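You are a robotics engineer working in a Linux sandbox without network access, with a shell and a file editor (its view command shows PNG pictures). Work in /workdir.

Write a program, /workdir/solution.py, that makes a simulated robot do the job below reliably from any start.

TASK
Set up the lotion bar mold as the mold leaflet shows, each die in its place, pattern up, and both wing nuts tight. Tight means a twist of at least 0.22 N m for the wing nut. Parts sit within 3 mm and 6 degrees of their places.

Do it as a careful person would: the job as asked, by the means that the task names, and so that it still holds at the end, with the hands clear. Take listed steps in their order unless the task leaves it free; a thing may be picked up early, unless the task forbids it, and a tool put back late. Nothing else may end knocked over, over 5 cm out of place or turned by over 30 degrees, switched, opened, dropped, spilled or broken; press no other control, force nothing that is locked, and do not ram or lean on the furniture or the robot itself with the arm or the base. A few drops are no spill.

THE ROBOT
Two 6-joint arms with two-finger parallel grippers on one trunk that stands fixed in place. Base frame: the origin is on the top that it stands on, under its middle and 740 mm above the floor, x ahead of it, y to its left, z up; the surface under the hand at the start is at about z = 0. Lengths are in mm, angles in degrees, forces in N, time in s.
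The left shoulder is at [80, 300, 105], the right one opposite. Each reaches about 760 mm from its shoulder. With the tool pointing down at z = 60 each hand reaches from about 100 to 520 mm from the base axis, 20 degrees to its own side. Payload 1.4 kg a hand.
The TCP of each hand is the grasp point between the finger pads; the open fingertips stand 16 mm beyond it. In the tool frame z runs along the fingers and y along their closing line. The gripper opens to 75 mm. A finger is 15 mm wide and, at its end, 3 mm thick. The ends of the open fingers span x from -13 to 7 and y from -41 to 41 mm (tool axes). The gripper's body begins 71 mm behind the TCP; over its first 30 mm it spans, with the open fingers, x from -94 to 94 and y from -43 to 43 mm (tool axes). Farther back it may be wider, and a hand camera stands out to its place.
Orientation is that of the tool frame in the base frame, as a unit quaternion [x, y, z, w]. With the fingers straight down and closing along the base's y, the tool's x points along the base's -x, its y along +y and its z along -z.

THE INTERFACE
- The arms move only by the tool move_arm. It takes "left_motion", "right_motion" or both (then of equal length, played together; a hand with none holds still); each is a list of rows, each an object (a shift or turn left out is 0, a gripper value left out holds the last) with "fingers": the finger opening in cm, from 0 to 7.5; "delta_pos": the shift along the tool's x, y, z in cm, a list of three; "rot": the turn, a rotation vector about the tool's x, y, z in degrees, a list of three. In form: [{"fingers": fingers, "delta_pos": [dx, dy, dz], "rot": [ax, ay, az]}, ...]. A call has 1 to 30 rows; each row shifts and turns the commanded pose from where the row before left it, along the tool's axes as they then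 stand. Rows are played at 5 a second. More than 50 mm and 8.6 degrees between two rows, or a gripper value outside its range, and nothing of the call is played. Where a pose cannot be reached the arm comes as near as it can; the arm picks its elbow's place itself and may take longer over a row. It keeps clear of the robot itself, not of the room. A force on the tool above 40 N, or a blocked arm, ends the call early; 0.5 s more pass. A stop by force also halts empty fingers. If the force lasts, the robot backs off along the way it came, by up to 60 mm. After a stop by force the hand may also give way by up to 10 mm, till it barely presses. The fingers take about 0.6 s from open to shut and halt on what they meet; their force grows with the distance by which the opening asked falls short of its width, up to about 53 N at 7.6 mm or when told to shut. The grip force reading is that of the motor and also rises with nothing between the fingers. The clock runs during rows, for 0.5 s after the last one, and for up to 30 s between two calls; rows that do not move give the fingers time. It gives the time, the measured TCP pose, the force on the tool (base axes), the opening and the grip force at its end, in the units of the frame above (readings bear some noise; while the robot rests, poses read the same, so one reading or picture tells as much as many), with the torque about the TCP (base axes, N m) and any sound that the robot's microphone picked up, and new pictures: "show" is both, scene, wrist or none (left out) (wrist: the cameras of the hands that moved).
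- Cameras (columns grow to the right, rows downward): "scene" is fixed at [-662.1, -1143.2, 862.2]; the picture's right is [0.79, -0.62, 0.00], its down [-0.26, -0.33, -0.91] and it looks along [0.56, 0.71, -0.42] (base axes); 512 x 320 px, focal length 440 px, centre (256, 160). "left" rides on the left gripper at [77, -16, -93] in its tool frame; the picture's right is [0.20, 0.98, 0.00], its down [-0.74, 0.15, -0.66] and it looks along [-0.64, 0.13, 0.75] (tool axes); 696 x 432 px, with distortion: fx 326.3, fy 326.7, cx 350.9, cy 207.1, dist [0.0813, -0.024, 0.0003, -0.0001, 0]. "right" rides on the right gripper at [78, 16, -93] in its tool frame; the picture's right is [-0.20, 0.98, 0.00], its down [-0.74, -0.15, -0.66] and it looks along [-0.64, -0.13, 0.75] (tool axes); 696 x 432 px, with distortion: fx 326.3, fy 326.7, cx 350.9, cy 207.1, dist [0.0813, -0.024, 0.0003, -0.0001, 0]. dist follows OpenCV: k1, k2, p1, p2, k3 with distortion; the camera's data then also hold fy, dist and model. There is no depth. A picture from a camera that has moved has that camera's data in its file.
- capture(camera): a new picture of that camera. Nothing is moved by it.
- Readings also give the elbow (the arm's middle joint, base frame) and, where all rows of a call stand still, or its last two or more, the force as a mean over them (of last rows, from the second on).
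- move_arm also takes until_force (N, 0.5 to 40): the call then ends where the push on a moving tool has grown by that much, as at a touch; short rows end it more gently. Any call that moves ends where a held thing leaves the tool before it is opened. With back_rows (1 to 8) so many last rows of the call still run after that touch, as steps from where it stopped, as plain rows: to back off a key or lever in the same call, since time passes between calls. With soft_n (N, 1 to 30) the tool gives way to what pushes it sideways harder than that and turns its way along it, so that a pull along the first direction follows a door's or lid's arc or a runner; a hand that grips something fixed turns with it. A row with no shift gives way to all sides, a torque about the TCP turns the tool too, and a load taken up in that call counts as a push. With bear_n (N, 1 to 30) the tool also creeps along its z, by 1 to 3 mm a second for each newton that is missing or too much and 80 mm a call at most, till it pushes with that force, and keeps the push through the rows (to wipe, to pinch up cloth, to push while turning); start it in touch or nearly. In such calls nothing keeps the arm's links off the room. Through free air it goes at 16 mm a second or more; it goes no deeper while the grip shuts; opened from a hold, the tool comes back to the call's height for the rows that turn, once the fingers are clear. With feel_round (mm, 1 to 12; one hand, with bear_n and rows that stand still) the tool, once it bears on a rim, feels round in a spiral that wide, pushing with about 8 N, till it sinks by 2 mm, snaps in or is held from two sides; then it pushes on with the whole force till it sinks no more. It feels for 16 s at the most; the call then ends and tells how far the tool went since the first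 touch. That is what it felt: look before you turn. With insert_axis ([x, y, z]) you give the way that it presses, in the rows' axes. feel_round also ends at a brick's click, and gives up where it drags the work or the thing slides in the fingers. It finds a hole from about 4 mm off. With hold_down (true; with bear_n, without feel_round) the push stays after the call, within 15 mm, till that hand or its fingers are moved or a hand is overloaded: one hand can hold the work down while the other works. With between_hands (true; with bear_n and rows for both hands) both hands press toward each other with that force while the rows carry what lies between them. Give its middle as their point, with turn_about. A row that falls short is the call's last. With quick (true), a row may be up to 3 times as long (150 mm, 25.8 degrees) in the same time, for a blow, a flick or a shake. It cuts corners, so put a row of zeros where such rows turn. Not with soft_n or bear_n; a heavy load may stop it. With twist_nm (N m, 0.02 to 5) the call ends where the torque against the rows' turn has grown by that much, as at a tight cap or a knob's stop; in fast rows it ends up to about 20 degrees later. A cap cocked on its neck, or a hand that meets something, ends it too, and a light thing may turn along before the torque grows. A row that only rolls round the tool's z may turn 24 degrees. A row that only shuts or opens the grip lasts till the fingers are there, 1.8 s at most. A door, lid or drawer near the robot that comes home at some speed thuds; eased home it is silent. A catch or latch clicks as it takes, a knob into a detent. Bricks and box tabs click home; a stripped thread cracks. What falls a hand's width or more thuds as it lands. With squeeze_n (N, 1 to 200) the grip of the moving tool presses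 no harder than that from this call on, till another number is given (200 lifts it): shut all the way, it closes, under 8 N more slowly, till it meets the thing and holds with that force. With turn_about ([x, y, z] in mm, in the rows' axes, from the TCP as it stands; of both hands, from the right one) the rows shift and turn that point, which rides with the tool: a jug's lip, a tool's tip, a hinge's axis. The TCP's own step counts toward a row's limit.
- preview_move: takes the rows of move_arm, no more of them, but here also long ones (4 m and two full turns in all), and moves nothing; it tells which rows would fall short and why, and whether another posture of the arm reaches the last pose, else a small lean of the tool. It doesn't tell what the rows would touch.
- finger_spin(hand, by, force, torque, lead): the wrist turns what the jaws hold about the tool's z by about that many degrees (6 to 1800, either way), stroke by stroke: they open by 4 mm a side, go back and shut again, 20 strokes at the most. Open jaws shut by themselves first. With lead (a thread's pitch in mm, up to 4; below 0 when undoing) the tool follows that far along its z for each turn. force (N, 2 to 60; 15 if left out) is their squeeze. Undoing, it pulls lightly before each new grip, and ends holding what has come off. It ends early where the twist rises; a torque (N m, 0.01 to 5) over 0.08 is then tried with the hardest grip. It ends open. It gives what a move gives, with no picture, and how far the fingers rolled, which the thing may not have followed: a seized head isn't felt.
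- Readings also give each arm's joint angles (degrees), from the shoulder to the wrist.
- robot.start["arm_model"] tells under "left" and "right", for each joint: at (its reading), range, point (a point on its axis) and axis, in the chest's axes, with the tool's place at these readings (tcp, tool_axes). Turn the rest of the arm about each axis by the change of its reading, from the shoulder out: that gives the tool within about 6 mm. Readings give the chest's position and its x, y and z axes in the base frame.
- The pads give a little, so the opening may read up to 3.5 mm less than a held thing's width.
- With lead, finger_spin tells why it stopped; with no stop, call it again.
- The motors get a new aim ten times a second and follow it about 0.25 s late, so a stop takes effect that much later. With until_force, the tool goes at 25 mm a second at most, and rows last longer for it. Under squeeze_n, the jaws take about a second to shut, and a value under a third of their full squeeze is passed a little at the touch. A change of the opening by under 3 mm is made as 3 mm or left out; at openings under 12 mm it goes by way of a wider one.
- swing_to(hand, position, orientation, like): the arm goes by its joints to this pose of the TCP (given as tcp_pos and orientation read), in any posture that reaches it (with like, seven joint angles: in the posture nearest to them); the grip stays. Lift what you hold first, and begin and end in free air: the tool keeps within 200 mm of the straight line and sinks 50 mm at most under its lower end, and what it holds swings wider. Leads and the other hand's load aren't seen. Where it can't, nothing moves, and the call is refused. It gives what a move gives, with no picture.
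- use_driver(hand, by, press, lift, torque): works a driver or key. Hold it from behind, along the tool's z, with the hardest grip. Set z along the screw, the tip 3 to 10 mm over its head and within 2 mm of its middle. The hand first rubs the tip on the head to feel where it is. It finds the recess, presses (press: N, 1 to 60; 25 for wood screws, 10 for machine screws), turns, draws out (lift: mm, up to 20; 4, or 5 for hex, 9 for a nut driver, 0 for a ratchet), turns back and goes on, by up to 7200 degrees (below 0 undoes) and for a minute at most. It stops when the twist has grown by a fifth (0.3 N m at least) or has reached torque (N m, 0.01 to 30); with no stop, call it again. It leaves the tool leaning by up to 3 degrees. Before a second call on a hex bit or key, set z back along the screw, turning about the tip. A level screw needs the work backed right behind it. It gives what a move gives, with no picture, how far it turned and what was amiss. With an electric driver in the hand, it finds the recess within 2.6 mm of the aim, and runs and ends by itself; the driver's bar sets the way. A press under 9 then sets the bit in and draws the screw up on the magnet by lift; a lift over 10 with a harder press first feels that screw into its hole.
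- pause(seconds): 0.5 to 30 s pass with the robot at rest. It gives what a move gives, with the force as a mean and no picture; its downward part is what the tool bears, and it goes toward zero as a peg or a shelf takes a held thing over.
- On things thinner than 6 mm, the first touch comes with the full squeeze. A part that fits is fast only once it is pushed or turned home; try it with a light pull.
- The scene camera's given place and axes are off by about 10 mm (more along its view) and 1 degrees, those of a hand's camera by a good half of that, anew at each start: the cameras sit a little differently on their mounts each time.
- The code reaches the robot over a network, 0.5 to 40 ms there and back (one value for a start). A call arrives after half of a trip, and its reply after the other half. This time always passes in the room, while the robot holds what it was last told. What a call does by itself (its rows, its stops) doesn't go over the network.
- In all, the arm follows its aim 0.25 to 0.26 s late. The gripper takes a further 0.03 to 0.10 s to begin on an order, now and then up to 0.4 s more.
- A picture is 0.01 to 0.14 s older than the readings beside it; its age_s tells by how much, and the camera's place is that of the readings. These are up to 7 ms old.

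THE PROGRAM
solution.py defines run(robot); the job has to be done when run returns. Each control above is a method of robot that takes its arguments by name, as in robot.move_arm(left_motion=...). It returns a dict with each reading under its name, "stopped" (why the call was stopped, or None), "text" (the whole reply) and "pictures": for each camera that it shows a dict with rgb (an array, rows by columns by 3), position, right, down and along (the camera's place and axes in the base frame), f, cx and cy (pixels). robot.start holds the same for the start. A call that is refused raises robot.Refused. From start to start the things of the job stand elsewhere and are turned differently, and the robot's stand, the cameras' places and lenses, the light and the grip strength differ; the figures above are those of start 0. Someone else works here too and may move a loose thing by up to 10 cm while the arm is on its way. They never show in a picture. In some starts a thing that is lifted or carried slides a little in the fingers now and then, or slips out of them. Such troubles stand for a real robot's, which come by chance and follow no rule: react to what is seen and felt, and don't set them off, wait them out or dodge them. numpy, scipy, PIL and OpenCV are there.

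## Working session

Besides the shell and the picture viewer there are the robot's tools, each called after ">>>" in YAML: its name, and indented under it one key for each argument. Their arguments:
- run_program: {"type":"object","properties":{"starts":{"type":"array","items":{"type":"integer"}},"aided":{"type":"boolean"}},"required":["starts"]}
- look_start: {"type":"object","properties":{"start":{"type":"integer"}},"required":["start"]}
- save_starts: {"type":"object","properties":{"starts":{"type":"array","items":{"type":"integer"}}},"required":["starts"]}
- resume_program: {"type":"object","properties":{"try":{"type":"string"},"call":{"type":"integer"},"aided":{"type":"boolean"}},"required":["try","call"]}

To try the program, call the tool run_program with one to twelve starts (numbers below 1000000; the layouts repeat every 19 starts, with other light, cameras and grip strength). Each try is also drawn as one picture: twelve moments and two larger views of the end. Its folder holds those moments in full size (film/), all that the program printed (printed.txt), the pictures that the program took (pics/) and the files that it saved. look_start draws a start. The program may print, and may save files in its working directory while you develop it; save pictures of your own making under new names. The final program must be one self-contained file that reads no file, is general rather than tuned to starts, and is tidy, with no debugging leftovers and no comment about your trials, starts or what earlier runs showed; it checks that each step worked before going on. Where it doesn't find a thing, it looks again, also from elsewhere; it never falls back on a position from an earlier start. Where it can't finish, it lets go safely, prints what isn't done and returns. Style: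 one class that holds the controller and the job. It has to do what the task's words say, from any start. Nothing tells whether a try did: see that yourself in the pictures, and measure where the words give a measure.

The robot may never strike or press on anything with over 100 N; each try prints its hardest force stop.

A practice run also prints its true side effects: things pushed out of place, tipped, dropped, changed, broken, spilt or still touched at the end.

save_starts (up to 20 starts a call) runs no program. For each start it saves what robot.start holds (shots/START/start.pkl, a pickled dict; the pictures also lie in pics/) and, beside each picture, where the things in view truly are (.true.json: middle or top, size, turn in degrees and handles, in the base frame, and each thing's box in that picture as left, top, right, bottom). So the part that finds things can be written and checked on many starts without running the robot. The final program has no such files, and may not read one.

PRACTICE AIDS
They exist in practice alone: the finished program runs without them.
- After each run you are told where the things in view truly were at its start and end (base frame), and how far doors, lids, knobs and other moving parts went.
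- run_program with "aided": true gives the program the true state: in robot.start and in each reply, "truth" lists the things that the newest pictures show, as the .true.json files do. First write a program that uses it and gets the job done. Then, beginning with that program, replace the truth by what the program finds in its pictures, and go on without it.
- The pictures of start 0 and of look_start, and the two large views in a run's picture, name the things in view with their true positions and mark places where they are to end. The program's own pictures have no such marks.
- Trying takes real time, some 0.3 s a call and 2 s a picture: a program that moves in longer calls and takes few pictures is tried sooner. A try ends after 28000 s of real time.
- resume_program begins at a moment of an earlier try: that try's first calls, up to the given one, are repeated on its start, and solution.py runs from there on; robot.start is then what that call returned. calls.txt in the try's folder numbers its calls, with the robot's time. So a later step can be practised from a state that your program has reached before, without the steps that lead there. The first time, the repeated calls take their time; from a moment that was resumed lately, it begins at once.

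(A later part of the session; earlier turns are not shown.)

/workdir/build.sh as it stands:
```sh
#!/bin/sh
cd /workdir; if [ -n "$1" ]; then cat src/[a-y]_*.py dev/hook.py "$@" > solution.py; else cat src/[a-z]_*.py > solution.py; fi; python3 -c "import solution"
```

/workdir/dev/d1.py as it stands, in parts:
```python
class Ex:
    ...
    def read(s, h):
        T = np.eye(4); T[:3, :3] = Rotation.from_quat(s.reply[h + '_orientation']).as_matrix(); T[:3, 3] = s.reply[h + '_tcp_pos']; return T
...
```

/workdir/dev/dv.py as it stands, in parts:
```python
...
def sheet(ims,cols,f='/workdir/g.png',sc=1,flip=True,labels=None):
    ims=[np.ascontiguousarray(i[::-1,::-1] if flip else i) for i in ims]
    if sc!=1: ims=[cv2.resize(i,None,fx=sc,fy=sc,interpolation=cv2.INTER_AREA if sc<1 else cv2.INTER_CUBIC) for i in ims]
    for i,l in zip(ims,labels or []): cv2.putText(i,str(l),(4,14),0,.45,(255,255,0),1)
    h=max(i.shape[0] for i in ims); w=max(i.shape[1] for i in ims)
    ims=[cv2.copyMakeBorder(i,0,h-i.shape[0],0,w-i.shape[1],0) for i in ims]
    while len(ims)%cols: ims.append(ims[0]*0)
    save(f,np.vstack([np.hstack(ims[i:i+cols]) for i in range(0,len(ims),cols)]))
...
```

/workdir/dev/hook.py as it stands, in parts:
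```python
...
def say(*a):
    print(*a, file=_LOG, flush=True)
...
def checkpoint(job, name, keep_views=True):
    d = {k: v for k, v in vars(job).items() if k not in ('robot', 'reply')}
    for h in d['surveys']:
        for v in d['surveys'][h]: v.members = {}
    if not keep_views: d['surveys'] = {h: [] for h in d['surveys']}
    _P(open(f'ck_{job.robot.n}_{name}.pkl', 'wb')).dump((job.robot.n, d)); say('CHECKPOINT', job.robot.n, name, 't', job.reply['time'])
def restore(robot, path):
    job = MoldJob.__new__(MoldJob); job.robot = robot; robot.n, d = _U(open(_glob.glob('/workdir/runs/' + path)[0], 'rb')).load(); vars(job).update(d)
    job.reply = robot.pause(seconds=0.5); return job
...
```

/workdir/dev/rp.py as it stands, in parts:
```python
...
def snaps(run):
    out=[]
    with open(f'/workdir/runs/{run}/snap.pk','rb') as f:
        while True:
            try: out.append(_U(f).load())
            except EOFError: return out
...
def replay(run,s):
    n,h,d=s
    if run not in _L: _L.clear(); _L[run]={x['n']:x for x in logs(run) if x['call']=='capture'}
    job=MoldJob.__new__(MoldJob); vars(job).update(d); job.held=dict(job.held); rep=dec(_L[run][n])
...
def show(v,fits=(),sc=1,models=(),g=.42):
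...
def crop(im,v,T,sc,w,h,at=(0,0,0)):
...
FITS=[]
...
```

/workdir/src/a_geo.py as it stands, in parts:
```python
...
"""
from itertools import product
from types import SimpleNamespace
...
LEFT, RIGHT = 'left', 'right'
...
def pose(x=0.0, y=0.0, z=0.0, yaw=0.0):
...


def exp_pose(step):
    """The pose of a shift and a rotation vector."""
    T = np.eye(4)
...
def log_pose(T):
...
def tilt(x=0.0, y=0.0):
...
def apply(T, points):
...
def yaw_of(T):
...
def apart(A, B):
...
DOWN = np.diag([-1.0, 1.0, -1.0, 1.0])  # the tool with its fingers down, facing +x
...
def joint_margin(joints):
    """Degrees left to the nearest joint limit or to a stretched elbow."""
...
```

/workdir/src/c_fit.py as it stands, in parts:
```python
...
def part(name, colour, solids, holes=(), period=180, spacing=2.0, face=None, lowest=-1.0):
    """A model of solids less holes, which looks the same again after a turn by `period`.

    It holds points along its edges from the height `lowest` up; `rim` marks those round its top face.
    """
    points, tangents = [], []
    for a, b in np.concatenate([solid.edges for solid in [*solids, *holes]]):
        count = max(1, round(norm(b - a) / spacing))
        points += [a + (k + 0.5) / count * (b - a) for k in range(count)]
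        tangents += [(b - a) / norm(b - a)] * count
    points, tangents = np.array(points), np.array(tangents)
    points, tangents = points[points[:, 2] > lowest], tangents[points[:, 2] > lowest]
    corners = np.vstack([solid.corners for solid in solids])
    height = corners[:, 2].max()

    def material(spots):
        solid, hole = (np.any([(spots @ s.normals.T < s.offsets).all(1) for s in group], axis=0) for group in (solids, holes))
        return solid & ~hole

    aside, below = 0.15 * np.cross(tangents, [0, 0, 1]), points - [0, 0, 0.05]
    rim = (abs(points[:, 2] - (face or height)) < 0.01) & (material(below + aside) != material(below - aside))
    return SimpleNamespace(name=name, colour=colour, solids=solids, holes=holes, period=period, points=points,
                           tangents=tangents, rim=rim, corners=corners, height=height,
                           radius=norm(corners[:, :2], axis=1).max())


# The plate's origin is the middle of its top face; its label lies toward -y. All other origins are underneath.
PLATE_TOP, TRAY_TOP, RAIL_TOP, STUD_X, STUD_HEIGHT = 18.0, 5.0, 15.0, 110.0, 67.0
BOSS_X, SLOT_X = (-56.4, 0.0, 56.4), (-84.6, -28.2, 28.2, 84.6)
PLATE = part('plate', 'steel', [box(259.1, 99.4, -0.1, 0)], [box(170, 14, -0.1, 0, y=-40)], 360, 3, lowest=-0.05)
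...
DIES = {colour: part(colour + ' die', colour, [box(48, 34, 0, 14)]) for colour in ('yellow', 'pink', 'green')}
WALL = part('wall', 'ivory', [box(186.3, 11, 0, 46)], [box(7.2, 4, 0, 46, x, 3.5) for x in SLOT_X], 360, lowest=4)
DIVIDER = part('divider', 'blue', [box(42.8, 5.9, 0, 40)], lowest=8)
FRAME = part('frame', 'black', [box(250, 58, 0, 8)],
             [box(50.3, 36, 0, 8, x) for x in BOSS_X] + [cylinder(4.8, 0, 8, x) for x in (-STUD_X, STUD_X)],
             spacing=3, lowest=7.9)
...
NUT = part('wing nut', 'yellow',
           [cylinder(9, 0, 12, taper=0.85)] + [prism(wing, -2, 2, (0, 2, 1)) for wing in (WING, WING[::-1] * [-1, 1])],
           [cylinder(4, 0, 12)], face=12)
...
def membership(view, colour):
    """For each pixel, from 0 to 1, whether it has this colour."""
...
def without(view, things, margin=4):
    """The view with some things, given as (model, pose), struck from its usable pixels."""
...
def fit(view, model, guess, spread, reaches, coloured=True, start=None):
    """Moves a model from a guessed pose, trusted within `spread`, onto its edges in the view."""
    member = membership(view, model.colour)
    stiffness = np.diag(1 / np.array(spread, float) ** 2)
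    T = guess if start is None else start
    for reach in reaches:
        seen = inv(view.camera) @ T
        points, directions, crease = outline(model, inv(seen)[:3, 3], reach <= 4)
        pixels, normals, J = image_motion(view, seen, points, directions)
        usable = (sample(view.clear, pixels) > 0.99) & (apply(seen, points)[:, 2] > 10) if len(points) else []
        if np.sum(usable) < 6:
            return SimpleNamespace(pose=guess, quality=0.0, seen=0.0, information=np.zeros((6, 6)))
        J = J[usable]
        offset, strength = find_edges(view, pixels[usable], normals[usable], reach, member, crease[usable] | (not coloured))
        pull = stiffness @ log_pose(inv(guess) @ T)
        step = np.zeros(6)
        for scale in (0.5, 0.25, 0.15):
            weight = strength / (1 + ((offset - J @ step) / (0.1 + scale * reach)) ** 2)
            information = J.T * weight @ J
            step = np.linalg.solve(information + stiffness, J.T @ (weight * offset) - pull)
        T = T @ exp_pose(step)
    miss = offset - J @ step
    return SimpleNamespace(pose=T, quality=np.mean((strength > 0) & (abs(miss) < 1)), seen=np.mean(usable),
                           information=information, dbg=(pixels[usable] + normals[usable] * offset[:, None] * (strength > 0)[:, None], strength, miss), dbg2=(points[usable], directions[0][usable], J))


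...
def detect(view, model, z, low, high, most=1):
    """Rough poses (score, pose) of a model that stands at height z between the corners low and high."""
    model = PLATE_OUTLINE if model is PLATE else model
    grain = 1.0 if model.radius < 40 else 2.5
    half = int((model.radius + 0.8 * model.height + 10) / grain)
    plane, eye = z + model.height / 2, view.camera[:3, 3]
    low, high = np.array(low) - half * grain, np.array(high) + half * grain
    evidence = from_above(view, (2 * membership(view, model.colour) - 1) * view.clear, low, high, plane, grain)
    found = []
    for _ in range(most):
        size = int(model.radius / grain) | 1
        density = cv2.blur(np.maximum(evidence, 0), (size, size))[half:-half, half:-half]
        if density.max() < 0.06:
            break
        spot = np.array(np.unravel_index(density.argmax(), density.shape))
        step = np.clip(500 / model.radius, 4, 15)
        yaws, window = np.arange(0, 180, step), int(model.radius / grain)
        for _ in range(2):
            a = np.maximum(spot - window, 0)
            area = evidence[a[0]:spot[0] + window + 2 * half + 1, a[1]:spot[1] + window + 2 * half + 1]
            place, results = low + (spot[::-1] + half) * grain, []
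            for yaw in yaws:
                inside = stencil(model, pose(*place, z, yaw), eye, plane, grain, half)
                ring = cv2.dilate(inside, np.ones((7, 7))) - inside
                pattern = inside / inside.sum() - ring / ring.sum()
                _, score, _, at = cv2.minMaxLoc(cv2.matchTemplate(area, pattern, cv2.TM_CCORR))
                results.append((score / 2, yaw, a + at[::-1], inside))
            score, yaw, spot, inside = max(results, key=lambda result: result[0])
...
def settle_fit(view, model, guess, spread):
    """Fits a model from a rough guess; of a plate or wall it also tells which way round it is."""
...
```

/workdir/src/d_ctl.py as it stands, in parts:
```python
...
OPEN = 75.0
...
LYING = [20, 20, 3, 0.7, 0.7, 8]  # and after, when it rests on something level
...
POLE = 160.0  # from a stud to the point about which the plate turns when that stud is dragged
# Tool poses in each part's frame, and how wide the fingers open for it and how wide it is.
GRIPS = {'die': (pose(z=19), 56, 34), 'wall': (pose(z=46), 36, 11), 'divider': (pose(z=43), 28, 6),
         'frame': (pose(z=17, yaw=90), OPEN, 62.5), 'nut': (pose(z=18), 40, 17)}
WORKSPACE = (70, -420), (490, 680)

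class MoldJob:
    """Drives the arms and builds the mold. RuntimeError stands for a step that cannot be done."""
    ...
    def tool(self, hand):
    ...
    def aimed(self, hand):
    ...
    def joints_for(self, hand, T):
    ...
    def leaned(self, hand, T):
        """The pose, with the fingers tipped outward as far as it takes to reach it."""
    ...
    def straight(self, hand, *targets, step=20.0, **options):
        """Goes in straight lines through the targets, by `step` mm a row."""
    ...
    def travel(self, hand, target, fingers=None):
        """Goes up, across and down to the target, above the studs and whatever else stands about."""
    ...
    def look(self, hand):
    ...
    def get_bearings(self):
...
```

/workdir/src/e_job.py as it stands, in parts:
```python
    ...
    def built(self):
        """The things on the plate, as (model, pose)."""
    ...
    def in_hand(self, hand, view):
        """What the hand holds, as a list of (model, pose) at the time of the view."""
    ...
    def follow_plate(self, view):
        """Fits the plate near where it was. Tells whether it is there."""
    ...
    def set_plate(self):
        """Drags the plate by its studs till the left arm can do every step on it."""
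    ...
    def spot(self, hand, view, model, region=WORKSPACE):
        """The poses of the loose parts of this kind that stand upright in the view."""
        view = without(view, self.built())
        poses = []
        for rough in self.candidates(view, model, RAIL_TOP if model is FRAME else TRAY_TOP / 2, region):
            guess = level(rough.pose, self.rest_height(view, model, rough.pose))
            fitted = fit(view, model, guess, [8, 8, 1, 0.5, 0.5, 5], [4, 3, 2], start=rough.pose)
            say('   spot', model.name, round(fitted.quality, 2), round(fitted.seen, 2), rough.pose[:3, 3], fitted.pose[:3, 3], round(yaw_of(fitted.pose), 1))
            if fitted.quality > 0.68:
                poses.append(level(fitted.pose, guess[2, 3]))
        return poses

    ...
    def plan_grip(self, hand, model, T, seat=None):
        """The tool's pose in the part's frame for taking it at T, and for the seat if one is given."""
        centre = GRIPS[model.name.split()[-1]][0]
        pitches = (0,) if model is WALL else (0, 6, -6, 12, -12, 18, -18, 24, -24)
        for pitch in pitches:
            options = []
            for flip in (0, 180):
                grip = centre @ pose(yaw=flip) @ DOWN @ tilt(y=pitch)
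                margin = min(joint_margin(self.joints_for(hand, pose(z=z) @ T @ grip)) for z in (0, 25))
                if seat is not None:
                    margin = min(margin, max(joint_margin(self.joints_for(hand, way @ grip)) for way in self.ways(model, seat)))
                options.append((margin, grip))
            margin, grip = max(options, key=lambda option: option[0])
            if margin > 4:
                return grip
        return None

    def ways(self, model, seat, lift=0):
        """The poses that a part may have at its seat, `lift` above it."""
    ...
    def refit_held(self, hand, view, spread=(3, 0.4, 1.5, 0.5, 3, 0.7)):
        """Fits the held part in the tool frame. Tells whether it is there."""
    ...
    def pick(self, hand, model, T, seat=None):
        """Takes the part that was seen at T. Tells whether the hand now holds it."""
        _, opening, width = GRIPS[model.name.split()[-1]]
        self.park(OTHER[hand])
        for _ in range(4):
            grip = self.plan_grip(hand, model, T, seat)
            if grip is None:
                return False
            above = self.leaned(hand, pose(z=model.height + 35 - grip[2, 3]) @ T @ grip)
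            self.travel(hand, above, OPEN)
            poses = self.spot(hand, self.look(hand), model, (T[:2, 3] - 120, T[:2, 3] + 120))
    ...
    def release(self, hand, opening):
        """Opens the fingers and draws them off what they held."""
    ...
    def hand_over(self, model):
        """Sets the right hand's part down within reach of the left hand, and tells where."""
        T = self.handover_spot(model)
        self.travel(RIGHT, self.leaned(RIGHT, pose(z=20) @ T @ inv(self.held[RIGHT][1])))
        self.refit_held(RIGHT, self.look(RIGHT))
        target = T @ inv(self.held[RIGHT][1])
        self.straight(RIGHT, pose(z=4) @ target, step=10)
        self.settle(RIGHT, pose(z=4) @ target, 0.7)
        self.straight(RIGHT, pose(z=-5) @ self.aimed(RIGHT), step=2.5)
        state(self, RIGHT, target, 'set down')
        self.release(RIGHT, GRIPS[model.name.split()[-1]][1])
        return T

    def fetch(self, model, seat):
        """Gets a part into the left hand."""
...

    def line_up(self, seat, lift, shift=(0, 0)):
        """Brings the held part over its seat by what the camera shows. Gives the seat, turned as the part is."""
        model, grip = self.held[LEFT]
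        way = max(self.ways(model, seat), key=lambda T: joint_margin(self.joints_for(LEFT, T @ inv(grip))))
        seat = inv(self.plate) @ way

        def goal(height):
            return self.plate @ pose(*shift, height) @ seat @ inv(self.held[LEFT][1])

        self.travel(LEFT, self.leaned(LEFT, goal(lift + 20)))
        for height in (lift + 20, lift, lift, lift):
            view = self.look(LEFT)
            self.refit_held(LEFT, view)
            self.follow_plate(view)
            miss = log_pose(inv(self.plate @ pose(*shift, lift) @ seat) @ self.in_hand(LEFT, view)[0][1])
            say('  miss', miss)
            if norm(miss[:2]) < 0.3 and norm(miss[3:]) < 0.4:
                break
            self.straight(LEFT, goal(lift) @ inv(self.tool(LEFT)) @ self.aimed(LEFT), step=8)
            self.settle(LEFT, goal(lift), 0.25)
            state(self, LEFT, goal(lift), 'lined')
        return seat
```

```bash
cd /workdir; python3 - <<'E'
s=open('src/e_job.py').read()
s=s[:s.index("    def line_up(")]+'''    def measure(self, seat):
        """Where the held part is from its seat, in the plate's axes, as the camera shows it."""
        view = self.look(LEFT)
        self.refit_held(LEFT, view)
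        self.follow_plate(view)
        return log_pose(inv(self.plate @ pose(*seat[:3, 3])) @ self.in_hand(LEFT, view)[0][1] @ inv(pose(yaw=yaw_of(seat))))

    def corrected(self, aim, seat, change):
        """An aim that moves the held part by `change` more, in the plate's axes and about its own origin."""
        origin = pose(*(aim @ self.held[LEFT][1])[:3, 3], yaw_of(self.plate))
        return origin @ exp_pose(change) @ inv(origin) @ aim

    def line_up(self, seat, lift, aside=0.0):
        """Brings the held part over its seat. Gives the seat, turned as the part is."""
        model, grip = self.held[LEFT]
        way = max(self.ways(model, seat), key=lambda T: joint_margin(self.joints_for(LEFT, T @ inv(grip))))
        seat = inv(self.plate) @ way
        self.travel(LEFT, self.leaned(LEFT, self.plate @ pose(0, aside, lift + 18) @ seat @ inv(grip)))
        for _ in range(2):
            miss = self.measure(seat)
            say('  miss', miss)
            self.straight(LEFT, self.corrected(self.aimed(LEFT), seat, [0, aside, lift, 0, 0, 0] - miss), step=6)
        return seat

    def insert(self, seat, rim, aside=0.0):
        """Taps the held part on the rim round its seat till it goes in, and pushes it home."""
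        model = self.held[LEFT][0]
        seat = self.line_up(seat, rim + 3, aside)
        aim = self.corrected(self.aimed(LEFT), seat, [0, 0, rim - 2.5, 0, 0, 0] - self.measure(seat))
        for dx, dy in TAPS:
            self.straight(LEFT, pose(z=5) @ aim, aim, step=3)
            miss = self.measure(seat)
            say('  tap', (dx, dy), miss, self.reply['left_contact_force'][2])
            if miss[2] < rim - 1.5:
                break
            self.straight(LEFT, pose(z=5) @ aim)
            aim = self.corrected(aim, seat, (np.array([dx, dy, 0, 0, 0, 0]) - miss) * [0.8, 0.8, 0, 0.6, 0.6, 0.8])
        else:
            return False
        self.straight(LEFT, pose(z=-miss[2] - 2) @ self.tool(LEFT), step=5)
        miss = self.measure(seat)
        say('  home', miss, self.reply['left_contact_force'])
        self.straight(LEFT, pose(z=-0.5) @ self.tool(LEFT))
        self.release(LEFT, GRIPS[model.name.split()[-1]][2] + 8)
        self.placed.append((model, seat))
        return True

    def steps(self, colours):
        """The parts in the leaflet's order: model, seat, height of the rim round it, and room to keep aside."""
        return ([(DIES[colour], pose(x), BOSS_HEIGHT, 0) for colour, x in zip(colours, BOSS_X)]
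                + [(WALL, pose(0, side * GROOVE_Y, -GROOVE_DEPTH, 90 + 90 * side), GROOVE_DEPTH, 2.5 * side) for side in (-1, 1)]
                + [(DIVIDER, pose(x, yaw=90), DIVIDER.height, 0) for x in SLOT_X]
                + [(FRAME, pose(z=DIVIDER.height), STUD_HEIGHT - DIVIDER.height, 0)])
'''
s=s.replace("grip = centre @ pose(yaw=flip) @ DOWN @ tilt(y=pitch)","grip = centre @ pose(yaw=flip) @ DOWN @ pose(4.5 * (model is DIVIDER)) @ tilt(y=pitch)")
open('src/e_job.py','w').write(s)
s=open('src/c_fit.py').read()
s=s.replace("BOSS_X, SLOT_X =","BOSS_HEIGHT, GROOVE_DEPTH, GROOVE_Y = 4.0, 6.0, 23.5\nBOSS_X, SLOT_X =")
s=s.replace("""        step = np.zeros(6)
        for scale in (0.5, 0.25, 0.15):
            weight = strength / (1 + ((offset - J @ step) / (0.1 + scale * reach)) ** 2)""","""        step, slack = np.zeros(6), 0.2 * norm(J[:, :3], axis=1)  # the pixels that 0.2 mm make
        for scale in (0.5, 0.25, 0.15):
            weight = strength / (1 + ((offset - J @ step) / (slack + scale * reach)) ** 2)""")
s=s.replace("(abs(miss) < 1))","(abs(miss) < 0.7 + slack))")
open('src/c_fit.py','w').write(s)
s=open('src/d_ctl.py').read()
s=s.replace("WORKSPACE =","TAPS = [(0, 0)] * 2 + [(r * np.cos(2.4 * k), r * np.sin(2.4 * k)) for k, r in enumerate(np.linspace(0.6, 2, 16))]\nWORKSPACE =")
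open('src/d_ctl.py','w').write(s)
E
cat > dev/x1.py <<'E'
@guarded
def run(robot):
    job = MoldJob(robot); job.get_bearings(); h = LEFT
    job.set_plate()
    checkpoint(job, 'plate', False)
    for i, (model, seat, rim, aside) in enumerate(job.steps(['yellow', 'pink', 'green'])):
        say('=====', model.name, i)
        job.fetch(model, seat); checkpoint(job, f'got{i}', False)
        if not job.insert(seat, rim, aside): say('NOT IN'); return
        checkpoint(job, f'in{i}', False)
E
./build.sh dev/x1.py
```

```text
(no output)
```

>>> run_program:
  starts: [20]
  aided: true

```text
start 20: the program ran to its end; ended at 432 s after 306 calls; force stops 0; side effects: none; picture: runs/021_start20/film.png
truly, at the start (base frame, mm): mold plate middle [293.0, 201.0, 43.0], turned 55.0 degrees; honeycomb die middle [230.0, -126.0, 12.0], turned -85.0 degrees; flower die middle [238.0, -213.0, 12.0], turned -85.0 degrees; leaf die middle [222.0, -38.0, 12.0], turned -85.0 degrees; grooved side wall middle [290.0, 531.0, 28.0], turned -86.0 degrees; grooved side wall middle [360.0, 536.0, 28.0], turned -86.0 degrees; divider middle [380.0, -13.0, 25.0], turned -85.0 degrees; divider middle [386.0, -78.0, 25.0], turned -85.0 degrees; divider middle [392.0, -144.0, 25.0], turned -85.0 degrees; divider middle [398.0, -210.0, 25.0], turned -85.0 degrees; clamp frame middle [450.0, 543.0, 19.0], turned -86.0 degrees; wing nut middle [300.0, -69.0, 16.0], turned -85.0 degrees; wing nut middle [309.0, -169.0, 16.0], turned -85.0 degrees; mold die tray middle [309.0, -118.0, 7.0], turned -85.0 degrees; mold leaflet middle [637.0, 430.0, 133.0], turned -90.0 degrees; mold wall tray middle [375.0, 537.0, 8.0], turned -86.0 degrees
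truly, at the end (base frame, mm): mold plate middle [293.0, 201.0, 43.0], turned 55.0 degrees; honeycomb die middle [260.0, 155.0, 24.0], turned 55.0 degrees; flower die middle [293.0, 200.0, 24.0], turned 55.0 degrees; leaf die middle [324.0, 247.0, 24.0], turned 55.0 degrees; grooved side wall middle [290.0, 531.0, 28.0], turned -86.0 degrees; grooved side wall middle [327.0, 209.0, 38.0], turned 55.0 degrees; divider middle [380.0, -13.0, 25.0], turned -85.0 degrees; divider middle [386.0, -78.0, 25.0], turned -85.0 degrees; divider middle [392.0, -144.0, 25.0], turned -85.0 degrees; divider middle [398.0, -210.0, 25.0], turned -85.0 degrees; clamp frame middle [450.0, 543.0, 19.0], turned -86.0 degrees; wing nut middle [300.0, -69.0, 16.0], turned -85.0 degrees; wing nut middle [309.0, -169.0, 16.0], turned -85.0 degrees; mold die tray middle [309.0, -118.0, 7.0], turned -85.0 degrees; mold wall tray middle [375.0, 537.0, 8.0], turned -86.0 degrees; mold leaflet middle [637.0, 430.0, 133.0], turned -90.0 degrees
FAILED
```

```bash
cd /workdir; grep -v "^   held\|^   plate\|^at part\|^gripped\|spot\|^set down\|  miss" runs/021_start*/dev.txt | cut -c1-130 | sed 's/np.float64//g; s/\(\.[0-9][0-9]\)[0-9]*/\1/g'
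```

```text
CHECKPOINT 62 plate t 100.9
===== yellow die 0
CHECKPOINT 99 got0 t 148.9
  tap (0, 0) [ 0.99  0.07  2.21 -0.22 -0.17 -0.42] 0.6
  home [ 0.94  0.37 -0.98 -0.24 -0.11 -0.25] [3.3, -1.7, 5.4]
CHECKPOINT 114 in0 t 163.1
===== pink die 1
CHECKPOINT 151 got1 t 213.6
  tap (0, 0) [ 0.73 -0.28  3.12 -0.05 -0.07  0.43] 7.2
  tap (0, 0) [ 1.22  0.23  1.86  0.07 -0.56 -0.07] 1.1
  home [ 1.27  0.21 -1.11  0.14 -0.85 -0.18] [1.8, 1.5, 5.0]
CHECKPOINT 169 in1 t 230.1
===== green die 2
CHECKPOINT 187 got2 t 259.3
  tap (0, 0) [ 0.07 -0.06  3.16 -0.05 -0.12  0.27] 0.2
  tap (0, 0) [ 0.18 -0.05  3.2   0.04 -0.1   0.04] 2.4
  tap ((0.6), (0.0)) [ 0.01  0.32  2.65 -0.01 -0.22 -0.13] 0.4
  tap ((-0.51), (0.46)) [ 0.31  0.24  2.34 -0.16  0.19 -0.27] 0.8
  home [-0.32  0.57 -0.35 -0.33  0.38  0.01] [4.2, -0.6, 4.7]
CHECKPOINT 211 in2 t 280.0
===== wall 3
CHECKPOINT 231 got3 t 306.4
  tap (0, 0) [-3.63  0.2   4.09  0.24  0.08  0.01] -0.2
  home [ 0.82  0.2   1.13  0.06 -1.12 -0.01] [-0.6, -0.8, 4.4]
CHECKPOINT 246 in3 t 323.1
===== wall 4
Traceback (most recent call last):
  File "solution.py", line 1148, in run
    try: f(Tap(robot))
         ~^^^^^^^^^^^^
  File "solution.py", line 1175, in run
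    job.fetch(model, seat); checkpoint(job, f'got{i}', False)
    ~~~~~~~~~^^^^^^^^^^^^^
  File "solution.py", line 1039, in fetch
    T = self.search(model)
  File "solution.py", line 929, in search
    raise RuntimeError(f'no {model.name} is to be found')
RuntimeError: no wall is to be found
```

```bash
cd /workdir; sed -n '/===== wall 3/,$p' runs/021_start20/dev.txt | cut -c1-140 | head -40; cd dev; rm -f ../g.png; python3 -c "
from rp import *
r='021_start20'; S=snaps(r); ims=[]
print([s[0] for s in S if 211<s[0]<262])
for s in [s for s in S if 211<s[0]<247]:
    job,h,v=replay(r,s); FITS.clear()
    if job.held[h]: job.refit_held(h,v)
    else: job.spot(h,v,WALL); FITS[:]=FITS[-1:]
    ims.append(show(v,FITS))
sheet(ims[-8:-4],2,sc=.9)" >/dev/null
```

```text
===== wall 3
   spot wall 0.84 1.0 [357.28 537.88   3.69] [355.95 536.69   4.81] -85.9
   spot wall 0.94 0.68 [355.56 539.13   2.87] [355.93 538.01   4.09] -85.9
at part n 228 pos [356.43 538.36  51.17] lag [-0.31 -0.52 -0.17 -0.21 -0.15  0.15] F [ 0.4  1.1 -0.1] M [-0.04  0.01 -0.03] gap 35.9 0.0 
gripped n 229 pos [356.05 538.36  50.85] lag [-0.34 -0.14  0.15  0.12 -0.31  0.06] F [ 1.3  1.9 -0.2] M [-0.05  0.06  0.01] gap 10.6 51.7 
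   held 0.73 0.21 [-4.9   0.35  0.43  0.42 -0.26  0.26] 10.6
CHECKPOINT 231 got3 t 306.4
   held 0.72 0.21 [-3.65  0.01 -0.19  0.13  1.22 -0.14] 10.6
   plate 1.0 0.18 [ 0.66  1.55  0.27 -0.19 -0.17 -0.19]
  miss [-4.38 -1.47 27.86  0.27 -0.46  0.43]
   held 0.8 0.23 [-7.71  0.11  0.72  0.22 -0.34 -0.06] 10.6
   plate 1.0 0.25 [-0.11  0.01 -0.35 -0.01  0.2   0.15]
  miss [-7.87 -2.04  8.74  0.12 -0.07 -0.01]
   held 0.82 0.22 [-4.51  0.05  0.19  0.25 -0.11  0.  ] 10.6
   plate 0.98 0.28 [-0.06 -0.19  0.16  0.01  0.   -0.02]
   held 0.72 0.2 [-3.13  0.    0.12  0.1   0.05  0.02] 10.6
   plate 1.0 0.32 [ 0.23 -0.08 -0.05  0.01  0.09  0.06]
  tap (0, 0) [-3.63  0.2   4.09  0.24  0.08  0.01] -0.2
   held 0.77 0.21 [ 0.9   0.01  0.16 -0.03  0.09  0.03] 10.6
   plate 1.0 0.32 [-0.78  0.66 -0.36  0.    0.15  0.04]
  home [ 0.82  0.2   1.13  0.06 -1.12 -0.01] [-0.6, -0.8, 4.4]
CHECKPOINT 246 in3 t 323.1
===== wall 4
Traceback (most recent call last):
  File "solution.py", line 1148, in run
    try: f(Tap(robot))
         ~^^^^^^^^^^^^
  File "solution.py", line 1175, in run
    job.fetch(model, seat); checkpoint(job, f'got{i}', False)
    ~~~~~~~~~^^^^^^^^^^^^^
  File "solution.py", line 1039, in fetch
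    T = self.search(model)
  File "solution.py", line 929, in search
    raise RuntimeError(f'no {model.name} is to be found')
RuntimeError: no wall is to be found
```

View /workdir/g.png

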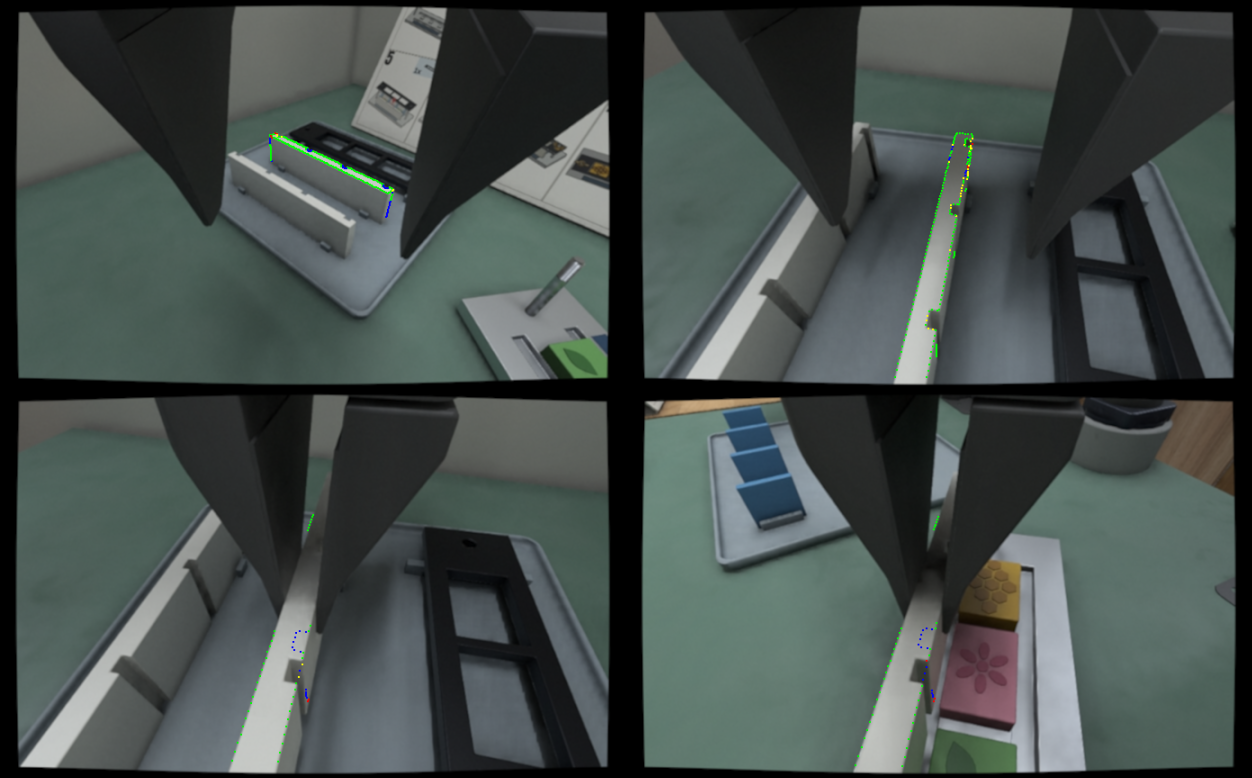

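```bash
cd /workdir/dev; rm -f ../g.png; python3 -c "
from rp import *
r='021_start20'; S=snaps(r); ims=[]
for s in [s for s in S if s[0]>247 and s[1]==LEFT][:4]:
    job,h,v=replay(r,s); w=without(v,job.built()); F=[]
    for sc,g in detect(w,WALL,2.5,*WORKSPACE,most=5):
        f=settle_fit(w,WALL,g,LYING); print(s[0],round(sc,2),g[:2,3],round(yaw_of(g)),'->',f.pose[:3,3],round(f.quality,2),round(f.seen,2)); F.append(f)
    if len(ims)<4 and F: ims+=[show(v,F),np.dstack([(membership(v,'ivory')*w.clear*200+w.clear*50).astype(np.uint8)]*3)]
sheet(ims,2,sc=.8)"
```

```text
249 0.22 [487.5 592.5] 30 -> [491.37 595.69   2.24] 0.36 1.0
249 0.21 [390.  427.5] 29 -> [390.  427.5   2.5] 0.0 0.08
249 0.22 [390.  427.5] 29 -> [390.  427.5   2.5] 0.0 0.08
249 0.22 [390.  427.5] 29 -> [390.  427.5   2.5] 0.0 0.08
249 0.22 [390.  427.5] 29 -> [390.  427.5   2.5] 0.0 0.08
251 0.14 [487.5 185. ] 0 -> [486.32 187.55   2.45] 0.22 0.8
251 0.12 [487.5  87.5] 57 -> [489.13  85.02   2.44] 0.27 1.0
251 0.14 [487.5 270. ] 32 -> [488.44 276.05   2.69] 0.13 0.5
251 0.16 [412.5 410. ] 18 -> [412.5 410.    2.5] 0.0 0.0
251 0.16 [412.5 410. ] 18 -> [412.5 410.    2.5] 0.0 0.0
253 0.17 [487.5 180. ] 148 -> [487.77 181.91   2.5 ] 0.08 0.28
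253 0.14 [ 487.5 -385. ] 16 -> [ 481.32 -375.28    1.43] 0.13 1.0
253 0.19 [387.5 -12.5] 134 -> [387.5 -12.5   2.5] 0.0 0.0
253 0.19 [387.5 -12.5] 134 -> [387.5 -12.5   2.5] 0.0 0.0
253 0.19 [387.5 -12.5] 134 -> [387.5 -12.5   2.5] 0.0 0.0
255 0.21 [487.5 112.5] 71 -> [486.09 113.38   1.99] 0.23 1.0
255 0.16 [382.5 465. ] 18 -> [382.5 465.    2.5] 0.0 0.0
255 0.16 [382.5 465. ] 18 -> [382.5 465.    2.5] 0.0 0.0
255 0.16 [382.5 465. ] 18 -> [382.5 465.    2.5] 0.0 0.0
255 0.16 [382.5 465. ] 18 -> [382.5 465.    2.5] 0.0 0.0
```

View /workdir/g.png

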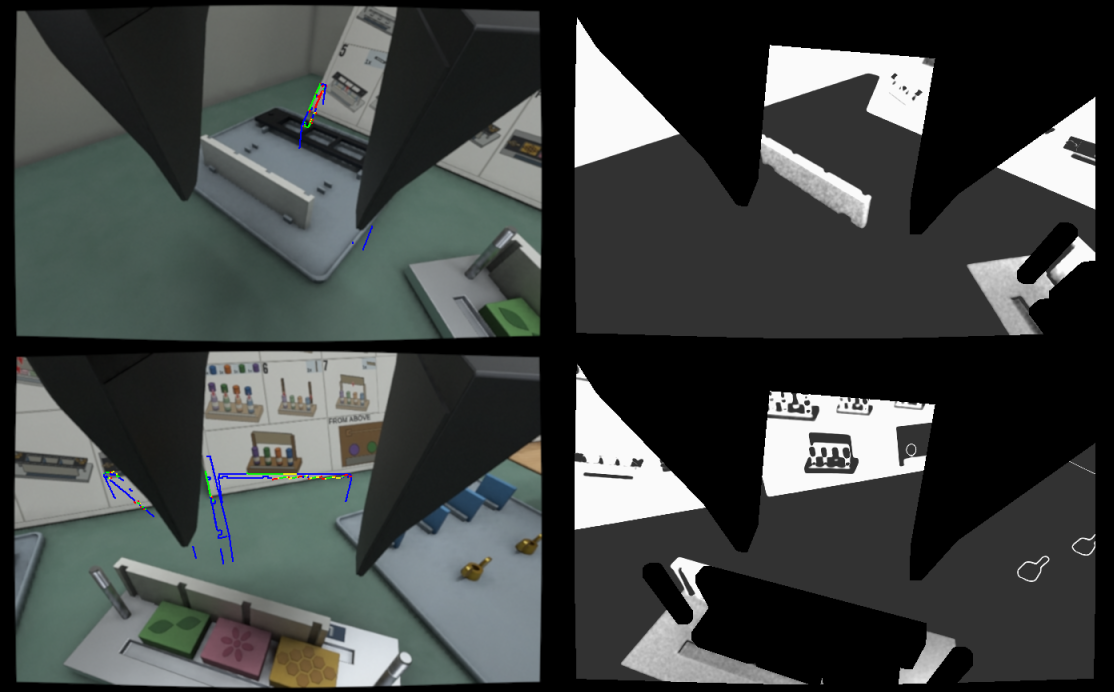

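```bash
cd /workdir; python3 - <<'E'
s=open('src/c_fit.py').read()
s=s.replace("= 18.0, 5.0, 15.0, 110.0, 67.0","= 17.0, 5.0, 15.0, 110.0, 68.0")
s=s.replace("""    found = []
    for _ in range(most):
        size = int(model.radius / grain) | 1
        density = cv2.blur(np.maximum(evidence, 0), (size, size))[half:-half, half:-half]
        if density.max() < 0.06:
            break
        spot = np.array(np.unravel_index(density.argmax(), density.shape))
""","""    size = int(model.radius / grain) | 1
    found, untried = [], np.ones(evidence[half:-half, half:-half].shape, np.uint8)
    for _ in range(most):
        near, around = (cv2.blur(np.maximum(evidence, 0), (k * size, k * size))[half:-half, half:-half] for k in (1, 3))
        density = (near - around) * untried
        if density.max() < 0.04:
            break
        spot = np.array(np.unravel_index(density.argmax(), density.shape))
        cv2.circle(untried, spot[::-1].tolist(), size, 0, -1)
""")
open('src/c_fit.py','w').write(s)
s=open('src/d_ctl.py').read()
a=s.index("# Tool poses in each part"); b=s.index("TAPS =")
s=s[:a]+'''# For each kind of part: the TCP's height on it, the tool's turn, its shift toward the camera,
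# the width between the fingers and how far they open to take it.
Grip = namedtuple('Grip', 'height turn shift width opening')
GRIPS = {'die': Grip(19, 0, 0, 34, 56), 'wall': Grip(46, 0, 48, 11, 36), 'divider': Grip(43, 0, 4.5, 6, 28),
         'frame': Grip(17, 90, 0, 62.5, OPEN), 'nut': Grip(18, 0, 0, 17, 40)}
'''+s[b:]
s=s.replace("most=5)","most=7)")
open('src/d_ctl.py','w').write(s)
s=open('src/a_geo.py').read()
s=s.replace("from itertools","from collections import namedtuple\nfrom itertools")
open('src/a_geo.py','w').write(s)
s=open('src/c_fit.py').read()
s=s.replace("return SimpleNamespace(name=name, colour","return SimpleNamespace(name=name, kind=name.split()[-1], colour")
open('src/c_fit.py','w').write(s)
s=open('src/e_job.py').read()
s=s.replace("centre = GRIPS[model.name.split()[-1]][0]","height, turn, shift = GRIPS[model.kind][:3]")
s=s.replace("grip = centre @ pose(yaw=flip) @ DOWN @ pose(4.5 * (model is DIVIDER)) @ tilt(y=pitch)","grip = pose(0, 0, height, turn + flip) @ DOWN @ pose(shift) @ tilt(y=pitch)")
s=s.replace("_, opening, width = GRIPS[model.name.split()[-1]]","width, opening = GRIPS[model.kind][3:]")
s=s.replace("GRIPS[model.name.split()[-1]][1]","GRIPS[model.kind].opening").replace("GRIPS[model.name.split()[-1]][2]","GRIPS[model.kind].width")
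s=s.replace("view = without(view, self.built())\n","view = without(view, self.built() + [(PLATE, self.plate)])\n")
s=s.replace("rim - 2.5, 0, 0, 0] - self.measure","rim - 4.5, 0, 0, 0] - self.measure").replace("pose(z=5) @ aim","pose(z=7) @ aim")
s=s.replace("if miss[2] < rim - 1.5:","if apply(exp_pose(miss), apply(pose(yaw=yaw_of(seat)), model.corners * [1, 1, 0]))[:, 2].max() < rim - 2:")
open('src/e_job.py','w').write(s)
E
cd dev; python3 -c "
from rp import *
r='021_start20'; S=snaps(r)
for s in [s for s in S if s[0]>247 and s[1]==LEFT][:5]+[s for s in S if 211<s[0]<231]:
    job,h,v=replay(r,s); print(s[0]); job.spot(h,v,WALL)
"; cd ..; cat > dev/lg.sh <<'E'
#!/bin/sh
# condensed log
grep -v "^   held\|^   plate\|^at part\|^gripped\|spot\|^set down\|  miss\|^CHECKPOINT.*got" "$@" | sed 's/np.float64//g; s/\(\.[0-9][0-9]\)[0-9]*/\1/g' | cut -c1-130
E
chmod +x dev/lg.sh; ./build.sh dev/x1.py
```

```text
249
   spot wall 0.91 0.9 [286.31 533.96   3.29] [285.23 532.69   4.55] -85.8
251
253
255
257
   spot wall 0.94 0.73 [286.25 532.67   3.95] [285.99 532.43   4.53] -85.8
214
216
218
220
   spot wall 0.84 1.0 [357.28 537.88   3.69] [355.95 536.69   4.81] -85.9
   spot wall 0.92 0.94 [287.17 533.18   3.64] [286.29 532.06   4.7 ] -85.9
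223
   spot wall 0.94 0.68 [355.71 538.83   3.1 ] [355.93 538.01   4.09] -85.9
```

>>> run_program:
  starts: [20]
  aided: true

```text
start 20: the program ran to its end; ended at 641 s after 501 calls; force stops 0; side effects: none; picture: runs/022_start20/film.png
truly, at the start (base frame, mm): mold plate middle [293.0, 201.0, 43.0], turned 55.0 degrees; honeycomb die middle [230.0, -126.0, 12.0], turned -85.0 degrees; flower die middle [238.0, -213.0, 12.0], turned -85.0 degrees; leaf die middle [222.0, -38.0, 12.0], turned -85.0 degrees; grooved side wall middle [290.0, 531.0, 28.0], turned -86.0 degrees; grooved side wall middle [360.0, 536.0, 28.0], turned -86.0 degrees; divider middle [380.0, -13.0, 25.0], turned -85.0 degrees; divider middle [386.0, -78.0, 25.0], turned -85.0 degrees; divider middle [392.0, -144.0, 25.0], turned -85.0 degrees; divider middle [398.0, -210.0, 25.0], turned -85.0 degrees; clamp frame middle [450.0, 543.0, 19.0], turned -86.0 degrees; wing nut middle [300.0, -69.0, 16.0], turned -85.0 degrees; wing nut middle [309.0, -169.0, 16.0], turned -85.0 degrees; mold die tray middle [309.0, -118.0, 7.0], turned -85.0 degrees; mold leaflet middle [637.0, 430.0, 133.0], turned -90.0 degrees; mold wall tray middle [375.0, 537.0, 8.0], turned -86.0 degrees
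truly, at the end (base frame, mm): mold plate middle [293.0, 201.0, 43.0], turned 55.0 degrees; honeycomb die middle [260.0, 155.0, 24.0], turned -125.0 degrees; flower die middle [292.0, 201.0, 24.0], turned 55.0 degrees; leaf die middle [325.0, 247.0, 24.0], turned 55.0 degrees; grooved side wall middle [312.0, 187.0, 34.0], turned 55.0 degrees; grooved side wall middle [273.0, 214.0, 34.0], turned -125.0 degrees; divider middle [309.0, 223.0, 37.0], turned 55.0 degrees; divider middle [276.0, 178.0, 37.0], turned 55.0 degrees; divider middle [341.0, 269.0, 37.0], turned 55.0 degrees; divider middle [244.0, 132.0, 37.0], turned 55.0 degrees; clamp frame middle [292.0, 200.0, 61.0], turned -125.0 degrees; wing nut middle [300.0, -70.0, 16.0], turned -85.0 degrees; wing nut middle [309.0, -169.0, 16.0], turned -85.0 degrees; mold die tray middle [309.0, -119.0, 7.0], turned -85.0 degrees; mold wall tray middle [375.0, 537.0, 8.0], turned -86.0 degrees; stick leaflet middle [637.0, -20.0, 133.0], turned -90.0 degrees
```

```bash
cd /workdir; dev/lg.sh runs/022_start20/dev.txt
```

```text
CHECKPOINT 62 plate t 101.0
===== yellow die 0
  tap (0, 0) [ 0.18  0.04  0.75 -0.01 -0.41 -0.18] 0.6
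  home [ 0.06  0.04 -0.76  0.11 -0.28 -0.26] [0.6, -1.1, 6.8]
CHECKPOINT 117 in0 t 163.3
===== pink die 1
  tap (0, 0) [ 0.74  0.54 -0.1  -0.27 -0.04 -0.24] 0.0
  home [ 0.87  0.51 -0.79 -0.15  0.07 -0.18] [-1.5, 0.1, 3.3]
CHECKPOINT 168 in1 t 228.6
===== green die 2
  tap (0, 0) [-0.33  0.19  0.68 -0.13  0.42  0.06] 1.3
  home [-0.28  0.   -0.46 -0.07  0.53 -0.18] [0.3, 0.3, 7.5]
CHECKPOINT 204 in2 t 275.8
===== wall 3
  tap (0, 0) [-0.32  0.07  2.98  0.21 -0.16 -0.04] 3.3
  home [-0.67  0.11 -1.63  0.13  0.   -0.02] [0.1, 0.1, 4.1]
CHECKPOINT 237 in3 t 316.1
===== wall 4
  tap (0, 0) [ 1.04  0.29  3.13  0.2  -0.4  -0.1 ] 0.4
  home [ 0.77  0.3   0.    0.25 -0.44 -0.39] [1.7, 0.9, 12.8]
CHECKPOINT 264 in4 t 348.7
===== divider 5
  tap (0, 0) [ 0.2   0.79 36.09  0.43  0.03  0.11] 1.9
  home [ 0.15  0.41 -0.63  0.35  0.2  -0.14] [2.2, -0.7, 10.1]
CHECKPOINT 315 in5 t 411.9
===== divider 6
  tap (0, 0) [ 0.36 -0.53 36.36 -0.13  0.12 -0.09] 0.5
  home [ 0.44 -0.77 -1.09 -0.08  0.07 -0.24] [1.9, -0.5, 6.1]
CHECKPOINT 365 in6 t 473.4
===== divider 7
  tap (0, 0) [ 0.61  0.14 36.65 -0.05  0.38  0.34] 0.7
  home [ 0.42 -0.48 -0.93 -0.09  0.35  0.01] [-1.6, -0.6, 4.9]
CHECKPOINT 417 in7 t 538.3
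===== divider 8
  tap (0, 0) [ 0.43 -0.19 36.11 -0.49 -0.13  0.36] 2.1
  home [ 0.11 -1.8  -0.76 -0.51 -0.18 -0.05] [3.8, -1.1, 4.1]
CHECKPOINT 473 in8 t 604.0
===== frame 9
  tap (0, 0) [-0.09  0.64 22.93  0.1  -0.24 -0.01] -0.9
  home [-0.27 -0.22 -0.47  0.29 -0.03 -0.38] [3.7, -0.9, 6.9]
CHECKPOINT 501 in9 t 641.3
```

```bash
cd /workdir; cat > dev/x2.py <<'E'
@guarded
def run(robot):
    job = restore(robot, '022_start20/ck_501_in9.pkl'); h = LEFT
    seat = pose(STUD_X, 0, STUD_HEIGHT)
    job.fetch(NUT, seat); checkpoint(job, 'nut', False)
    seat = job.line_up(seat, 4); say(job.measure(seat)); checkpoint(job, 'lined', False)
    say(job.joints_for(h, job.tool(h)))
E
./build.sh dev/x2.py
```

```text
(no output)
```

>>> resume_program:
  try: "022_start20"
  call: 501
  aided: true

```text
start 20: the program ran to its end; ended at 696 s after 43 calls; force stops 0; side effects: mold nut1 is still touched; picture: runs/023_start20/film.png
truly, at the start (base frame, mm): mold plate middle [293.0, 201.0, 43.0], turned 55.0 degrees; honeycomb die middle [230.0, -126.0, 12.0], turned -85.0 degrees; flower die middle [238.0, -213.0, 12.0], turned -85.0 degrees; leaf die middle [222.0, -38.0, 12.0], turned -85.0 degrees; grooved side wall middle [290.0, 531.0, 28.0], turned -86.0 degrees; grooved side wall middle [360.0, 536.0, 28.0], turned -86.0 degrees; divider middle [380.0, -13.0, 25.0], turned -85.0 degrees; divider middle [386.0, -78.0, 25.0], turned -85.0 degrees; divider middle [392.0, -144.0, 25.0], turned -85.0 degrees; divider middle [398.0, -210.0, 25.0], turned -85.0 degrees; clamp frame middle [450.0, 543.0, 19.0], turned -86.0 degrees; wing nut middle [300.0, -69.0, 16.0], turned -85.0 degrees; wing nut middle [309.0, -169.0, 16.0], turned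 -85.0 degrees; mold die tray middle [309.0, -118.0, 7.0], turned -85.0 degrees; mold leaflet middle [637.0, 430.0, 133.0], turned -90.0 degrees; mold wall tray middle [375.0, 537.0, 8.0], turned -86.0 degrees
truly, at the end (base frame, mm): mold plate middle [293.0, 201.0, 43.0], turned 55.0 degrees; honeycomb die middle [260.0, 155.0, 24.0], turned -125.0 degrees; flower die middle [292.0, 201.0, 24.0], turned 55.0 degrees; leaf die middle [325.0, 247.0, 24.0], turned 55.0 degrees; grooved side wall middle [312.0, 187.0, 34.0], turned 55.0 degrees; grooved side wall middle [273.0, 214.0, 34.0], turned -125.0 degrees; divider middle [309.0, 223.0, 37.0], turned 55.0 degrees; divider middle [276.0, 178.0, 37.0], turned 55.0 degrees; divider middle [341.0, 269.0, 37.0], turned 55.0 degrees; clamp frame middle [292.0, 200.0, 61.0], turned -125.0 degrees; wing nut middle [300.0, -70.0, 16.0], turned -85.0 degrees; wing nut middle [355.0, 291.0, 97.0], turned 54.0 degrees; mold die tray middle [309.0, -119.0, 7.0], turned -85.0 degrees; mold wall tray middle [375.0, 537.0, 8.0], turned -86.0 degrees; mold leaflet middle [637.0, 430.0, 133.0], turned -90.0 degrees; stick leaflet middle [637.0, -20.0, 133.0], turned -90.0 degrees
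```

```bash
cd /workdir; cut -c1-130 runs/023_start20/dev.txt; cd dev; rm -f ../g.png; python3 -c "
from rp import *
r='023_start20'; S=snaps(r); ims=[]
for s in S:
    job,h,v=replay(r,s); FITS.clear()
    if job.held[h]: job.refit_held(h,v); T=job.in_hand(h,v)[0][1]
    else:
        P=job.spot(h,v,NUT)
        if not P: continue
        T=min(P,key=lambda T:apart(T,job.tool(h)))
    ims.append(crop(show(v,[],4,[(NUT,T)]),v,T,4,170,210,(0,0,10)))
sheet(ims[-8:],4)" >/dev/null
```

```text
   spot wing nut 0.76 0.81 [ 304.11 -166.      5.31] [ 304.11 -166.      5.32] 94.0
   spot wing nut 0.89 1.0 [294.51 -69.38   7.8 ] [294.5  -67.07   5.99] 93.8
   spot wing nut 0.79 1.0 [ 302.65 -168.16    9.  ] [ 302.79 -166.87    6.84] 94.4
at part n 512 pos [ 303.01 -166.5    22.57] lag [-0.35 -0.25  0.43 -0.08 -0.24 -0.15] F [-2.3 -2.  -0.3] M [0.   0.   0.01] gap 39
gripped n 513 pos [ 303.21 -166.7    22.64] lag [-0.14 -0.43  0.36 -0.49 -0.02 -0.39] F [-0.8 -0.9  0.2] M [-0.01 -0.02 -0.01] gap
   held 0.69 0.56 [ 0.68  0.01 -1.25 -0.04  0.49  0.26] 16.8
   held 0.78 0.56 [ 0.6   0.25 -0.79  0.13  0.08  0.08] 16.8
set down n 525 pos [109.83  62.4   18.74] lag [-1.08  0.76 -2.76  0.4  -0.23 -0.22] F [0.4 1.1 5.1] M [-0.01  0.05 -0.02] gap 16.8
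   spot wing nut 0.83 1.0 [115.65  62.86   3.57] [115.82  61.62   1.43] 83.4
at part n 534 pos [115.21  61.56  18.24] lag [-0.13 -0.59 -0.24 -0.2   0.17  0.35] F [-0.4  0.   1.6] M [ 0.03  0.02 -0.02] gap 40
gripped n 535 pos [115.02  61.46  17.93] lag [-0.26 -0.77  0.07 -0.11  0.24  0.51] F [0.1 0.7 1.9] M [-0.06  0.03 -0.01] gap 16.8 
   held 0.69 0.57 [-0.39 -0.23 -1.05 -0.1   0.74 -0.07] 16.8
CHECKPOINT 537 nut t 687.4
   held 0.67 0.56 [ 0.41 -0.03 -0.61 -0.05  0.21 -0.46] 16.8
   plate 1.0 0.12 [-0.21  0.37  0.13 -0.08 -0.03 -0.05]
  miss [ 0.07 -1.64 22.46  0.11 -0.36 -0.01]
   held 0.58 0.56 [ 0.27 -0.17 -0.5  -0.17 -0.2  -0.32] 16.8
   plate 1.0 0.11 [ 0.9   0.38 -0.02 -0.08  0.03  0.11]
  miss [ 0.88  0.07  4.59  0.31 -0.02  0.2 ]
   held 0.56 0.56 [ 0.28 -0.15 -0.45 -0.17 -0.16 -0.34] 16.8
   plate 1.0 0.09 [ 0.1  -0.4   0.02 -0.09 -0.    0.15]
[-0.44 -0.05  2.52  0.05  0.03  0.24]
CHECKPOINT 544 lined t 695.7
[-4.44 10.06 98.46 70.45 91.09 52.78]
```

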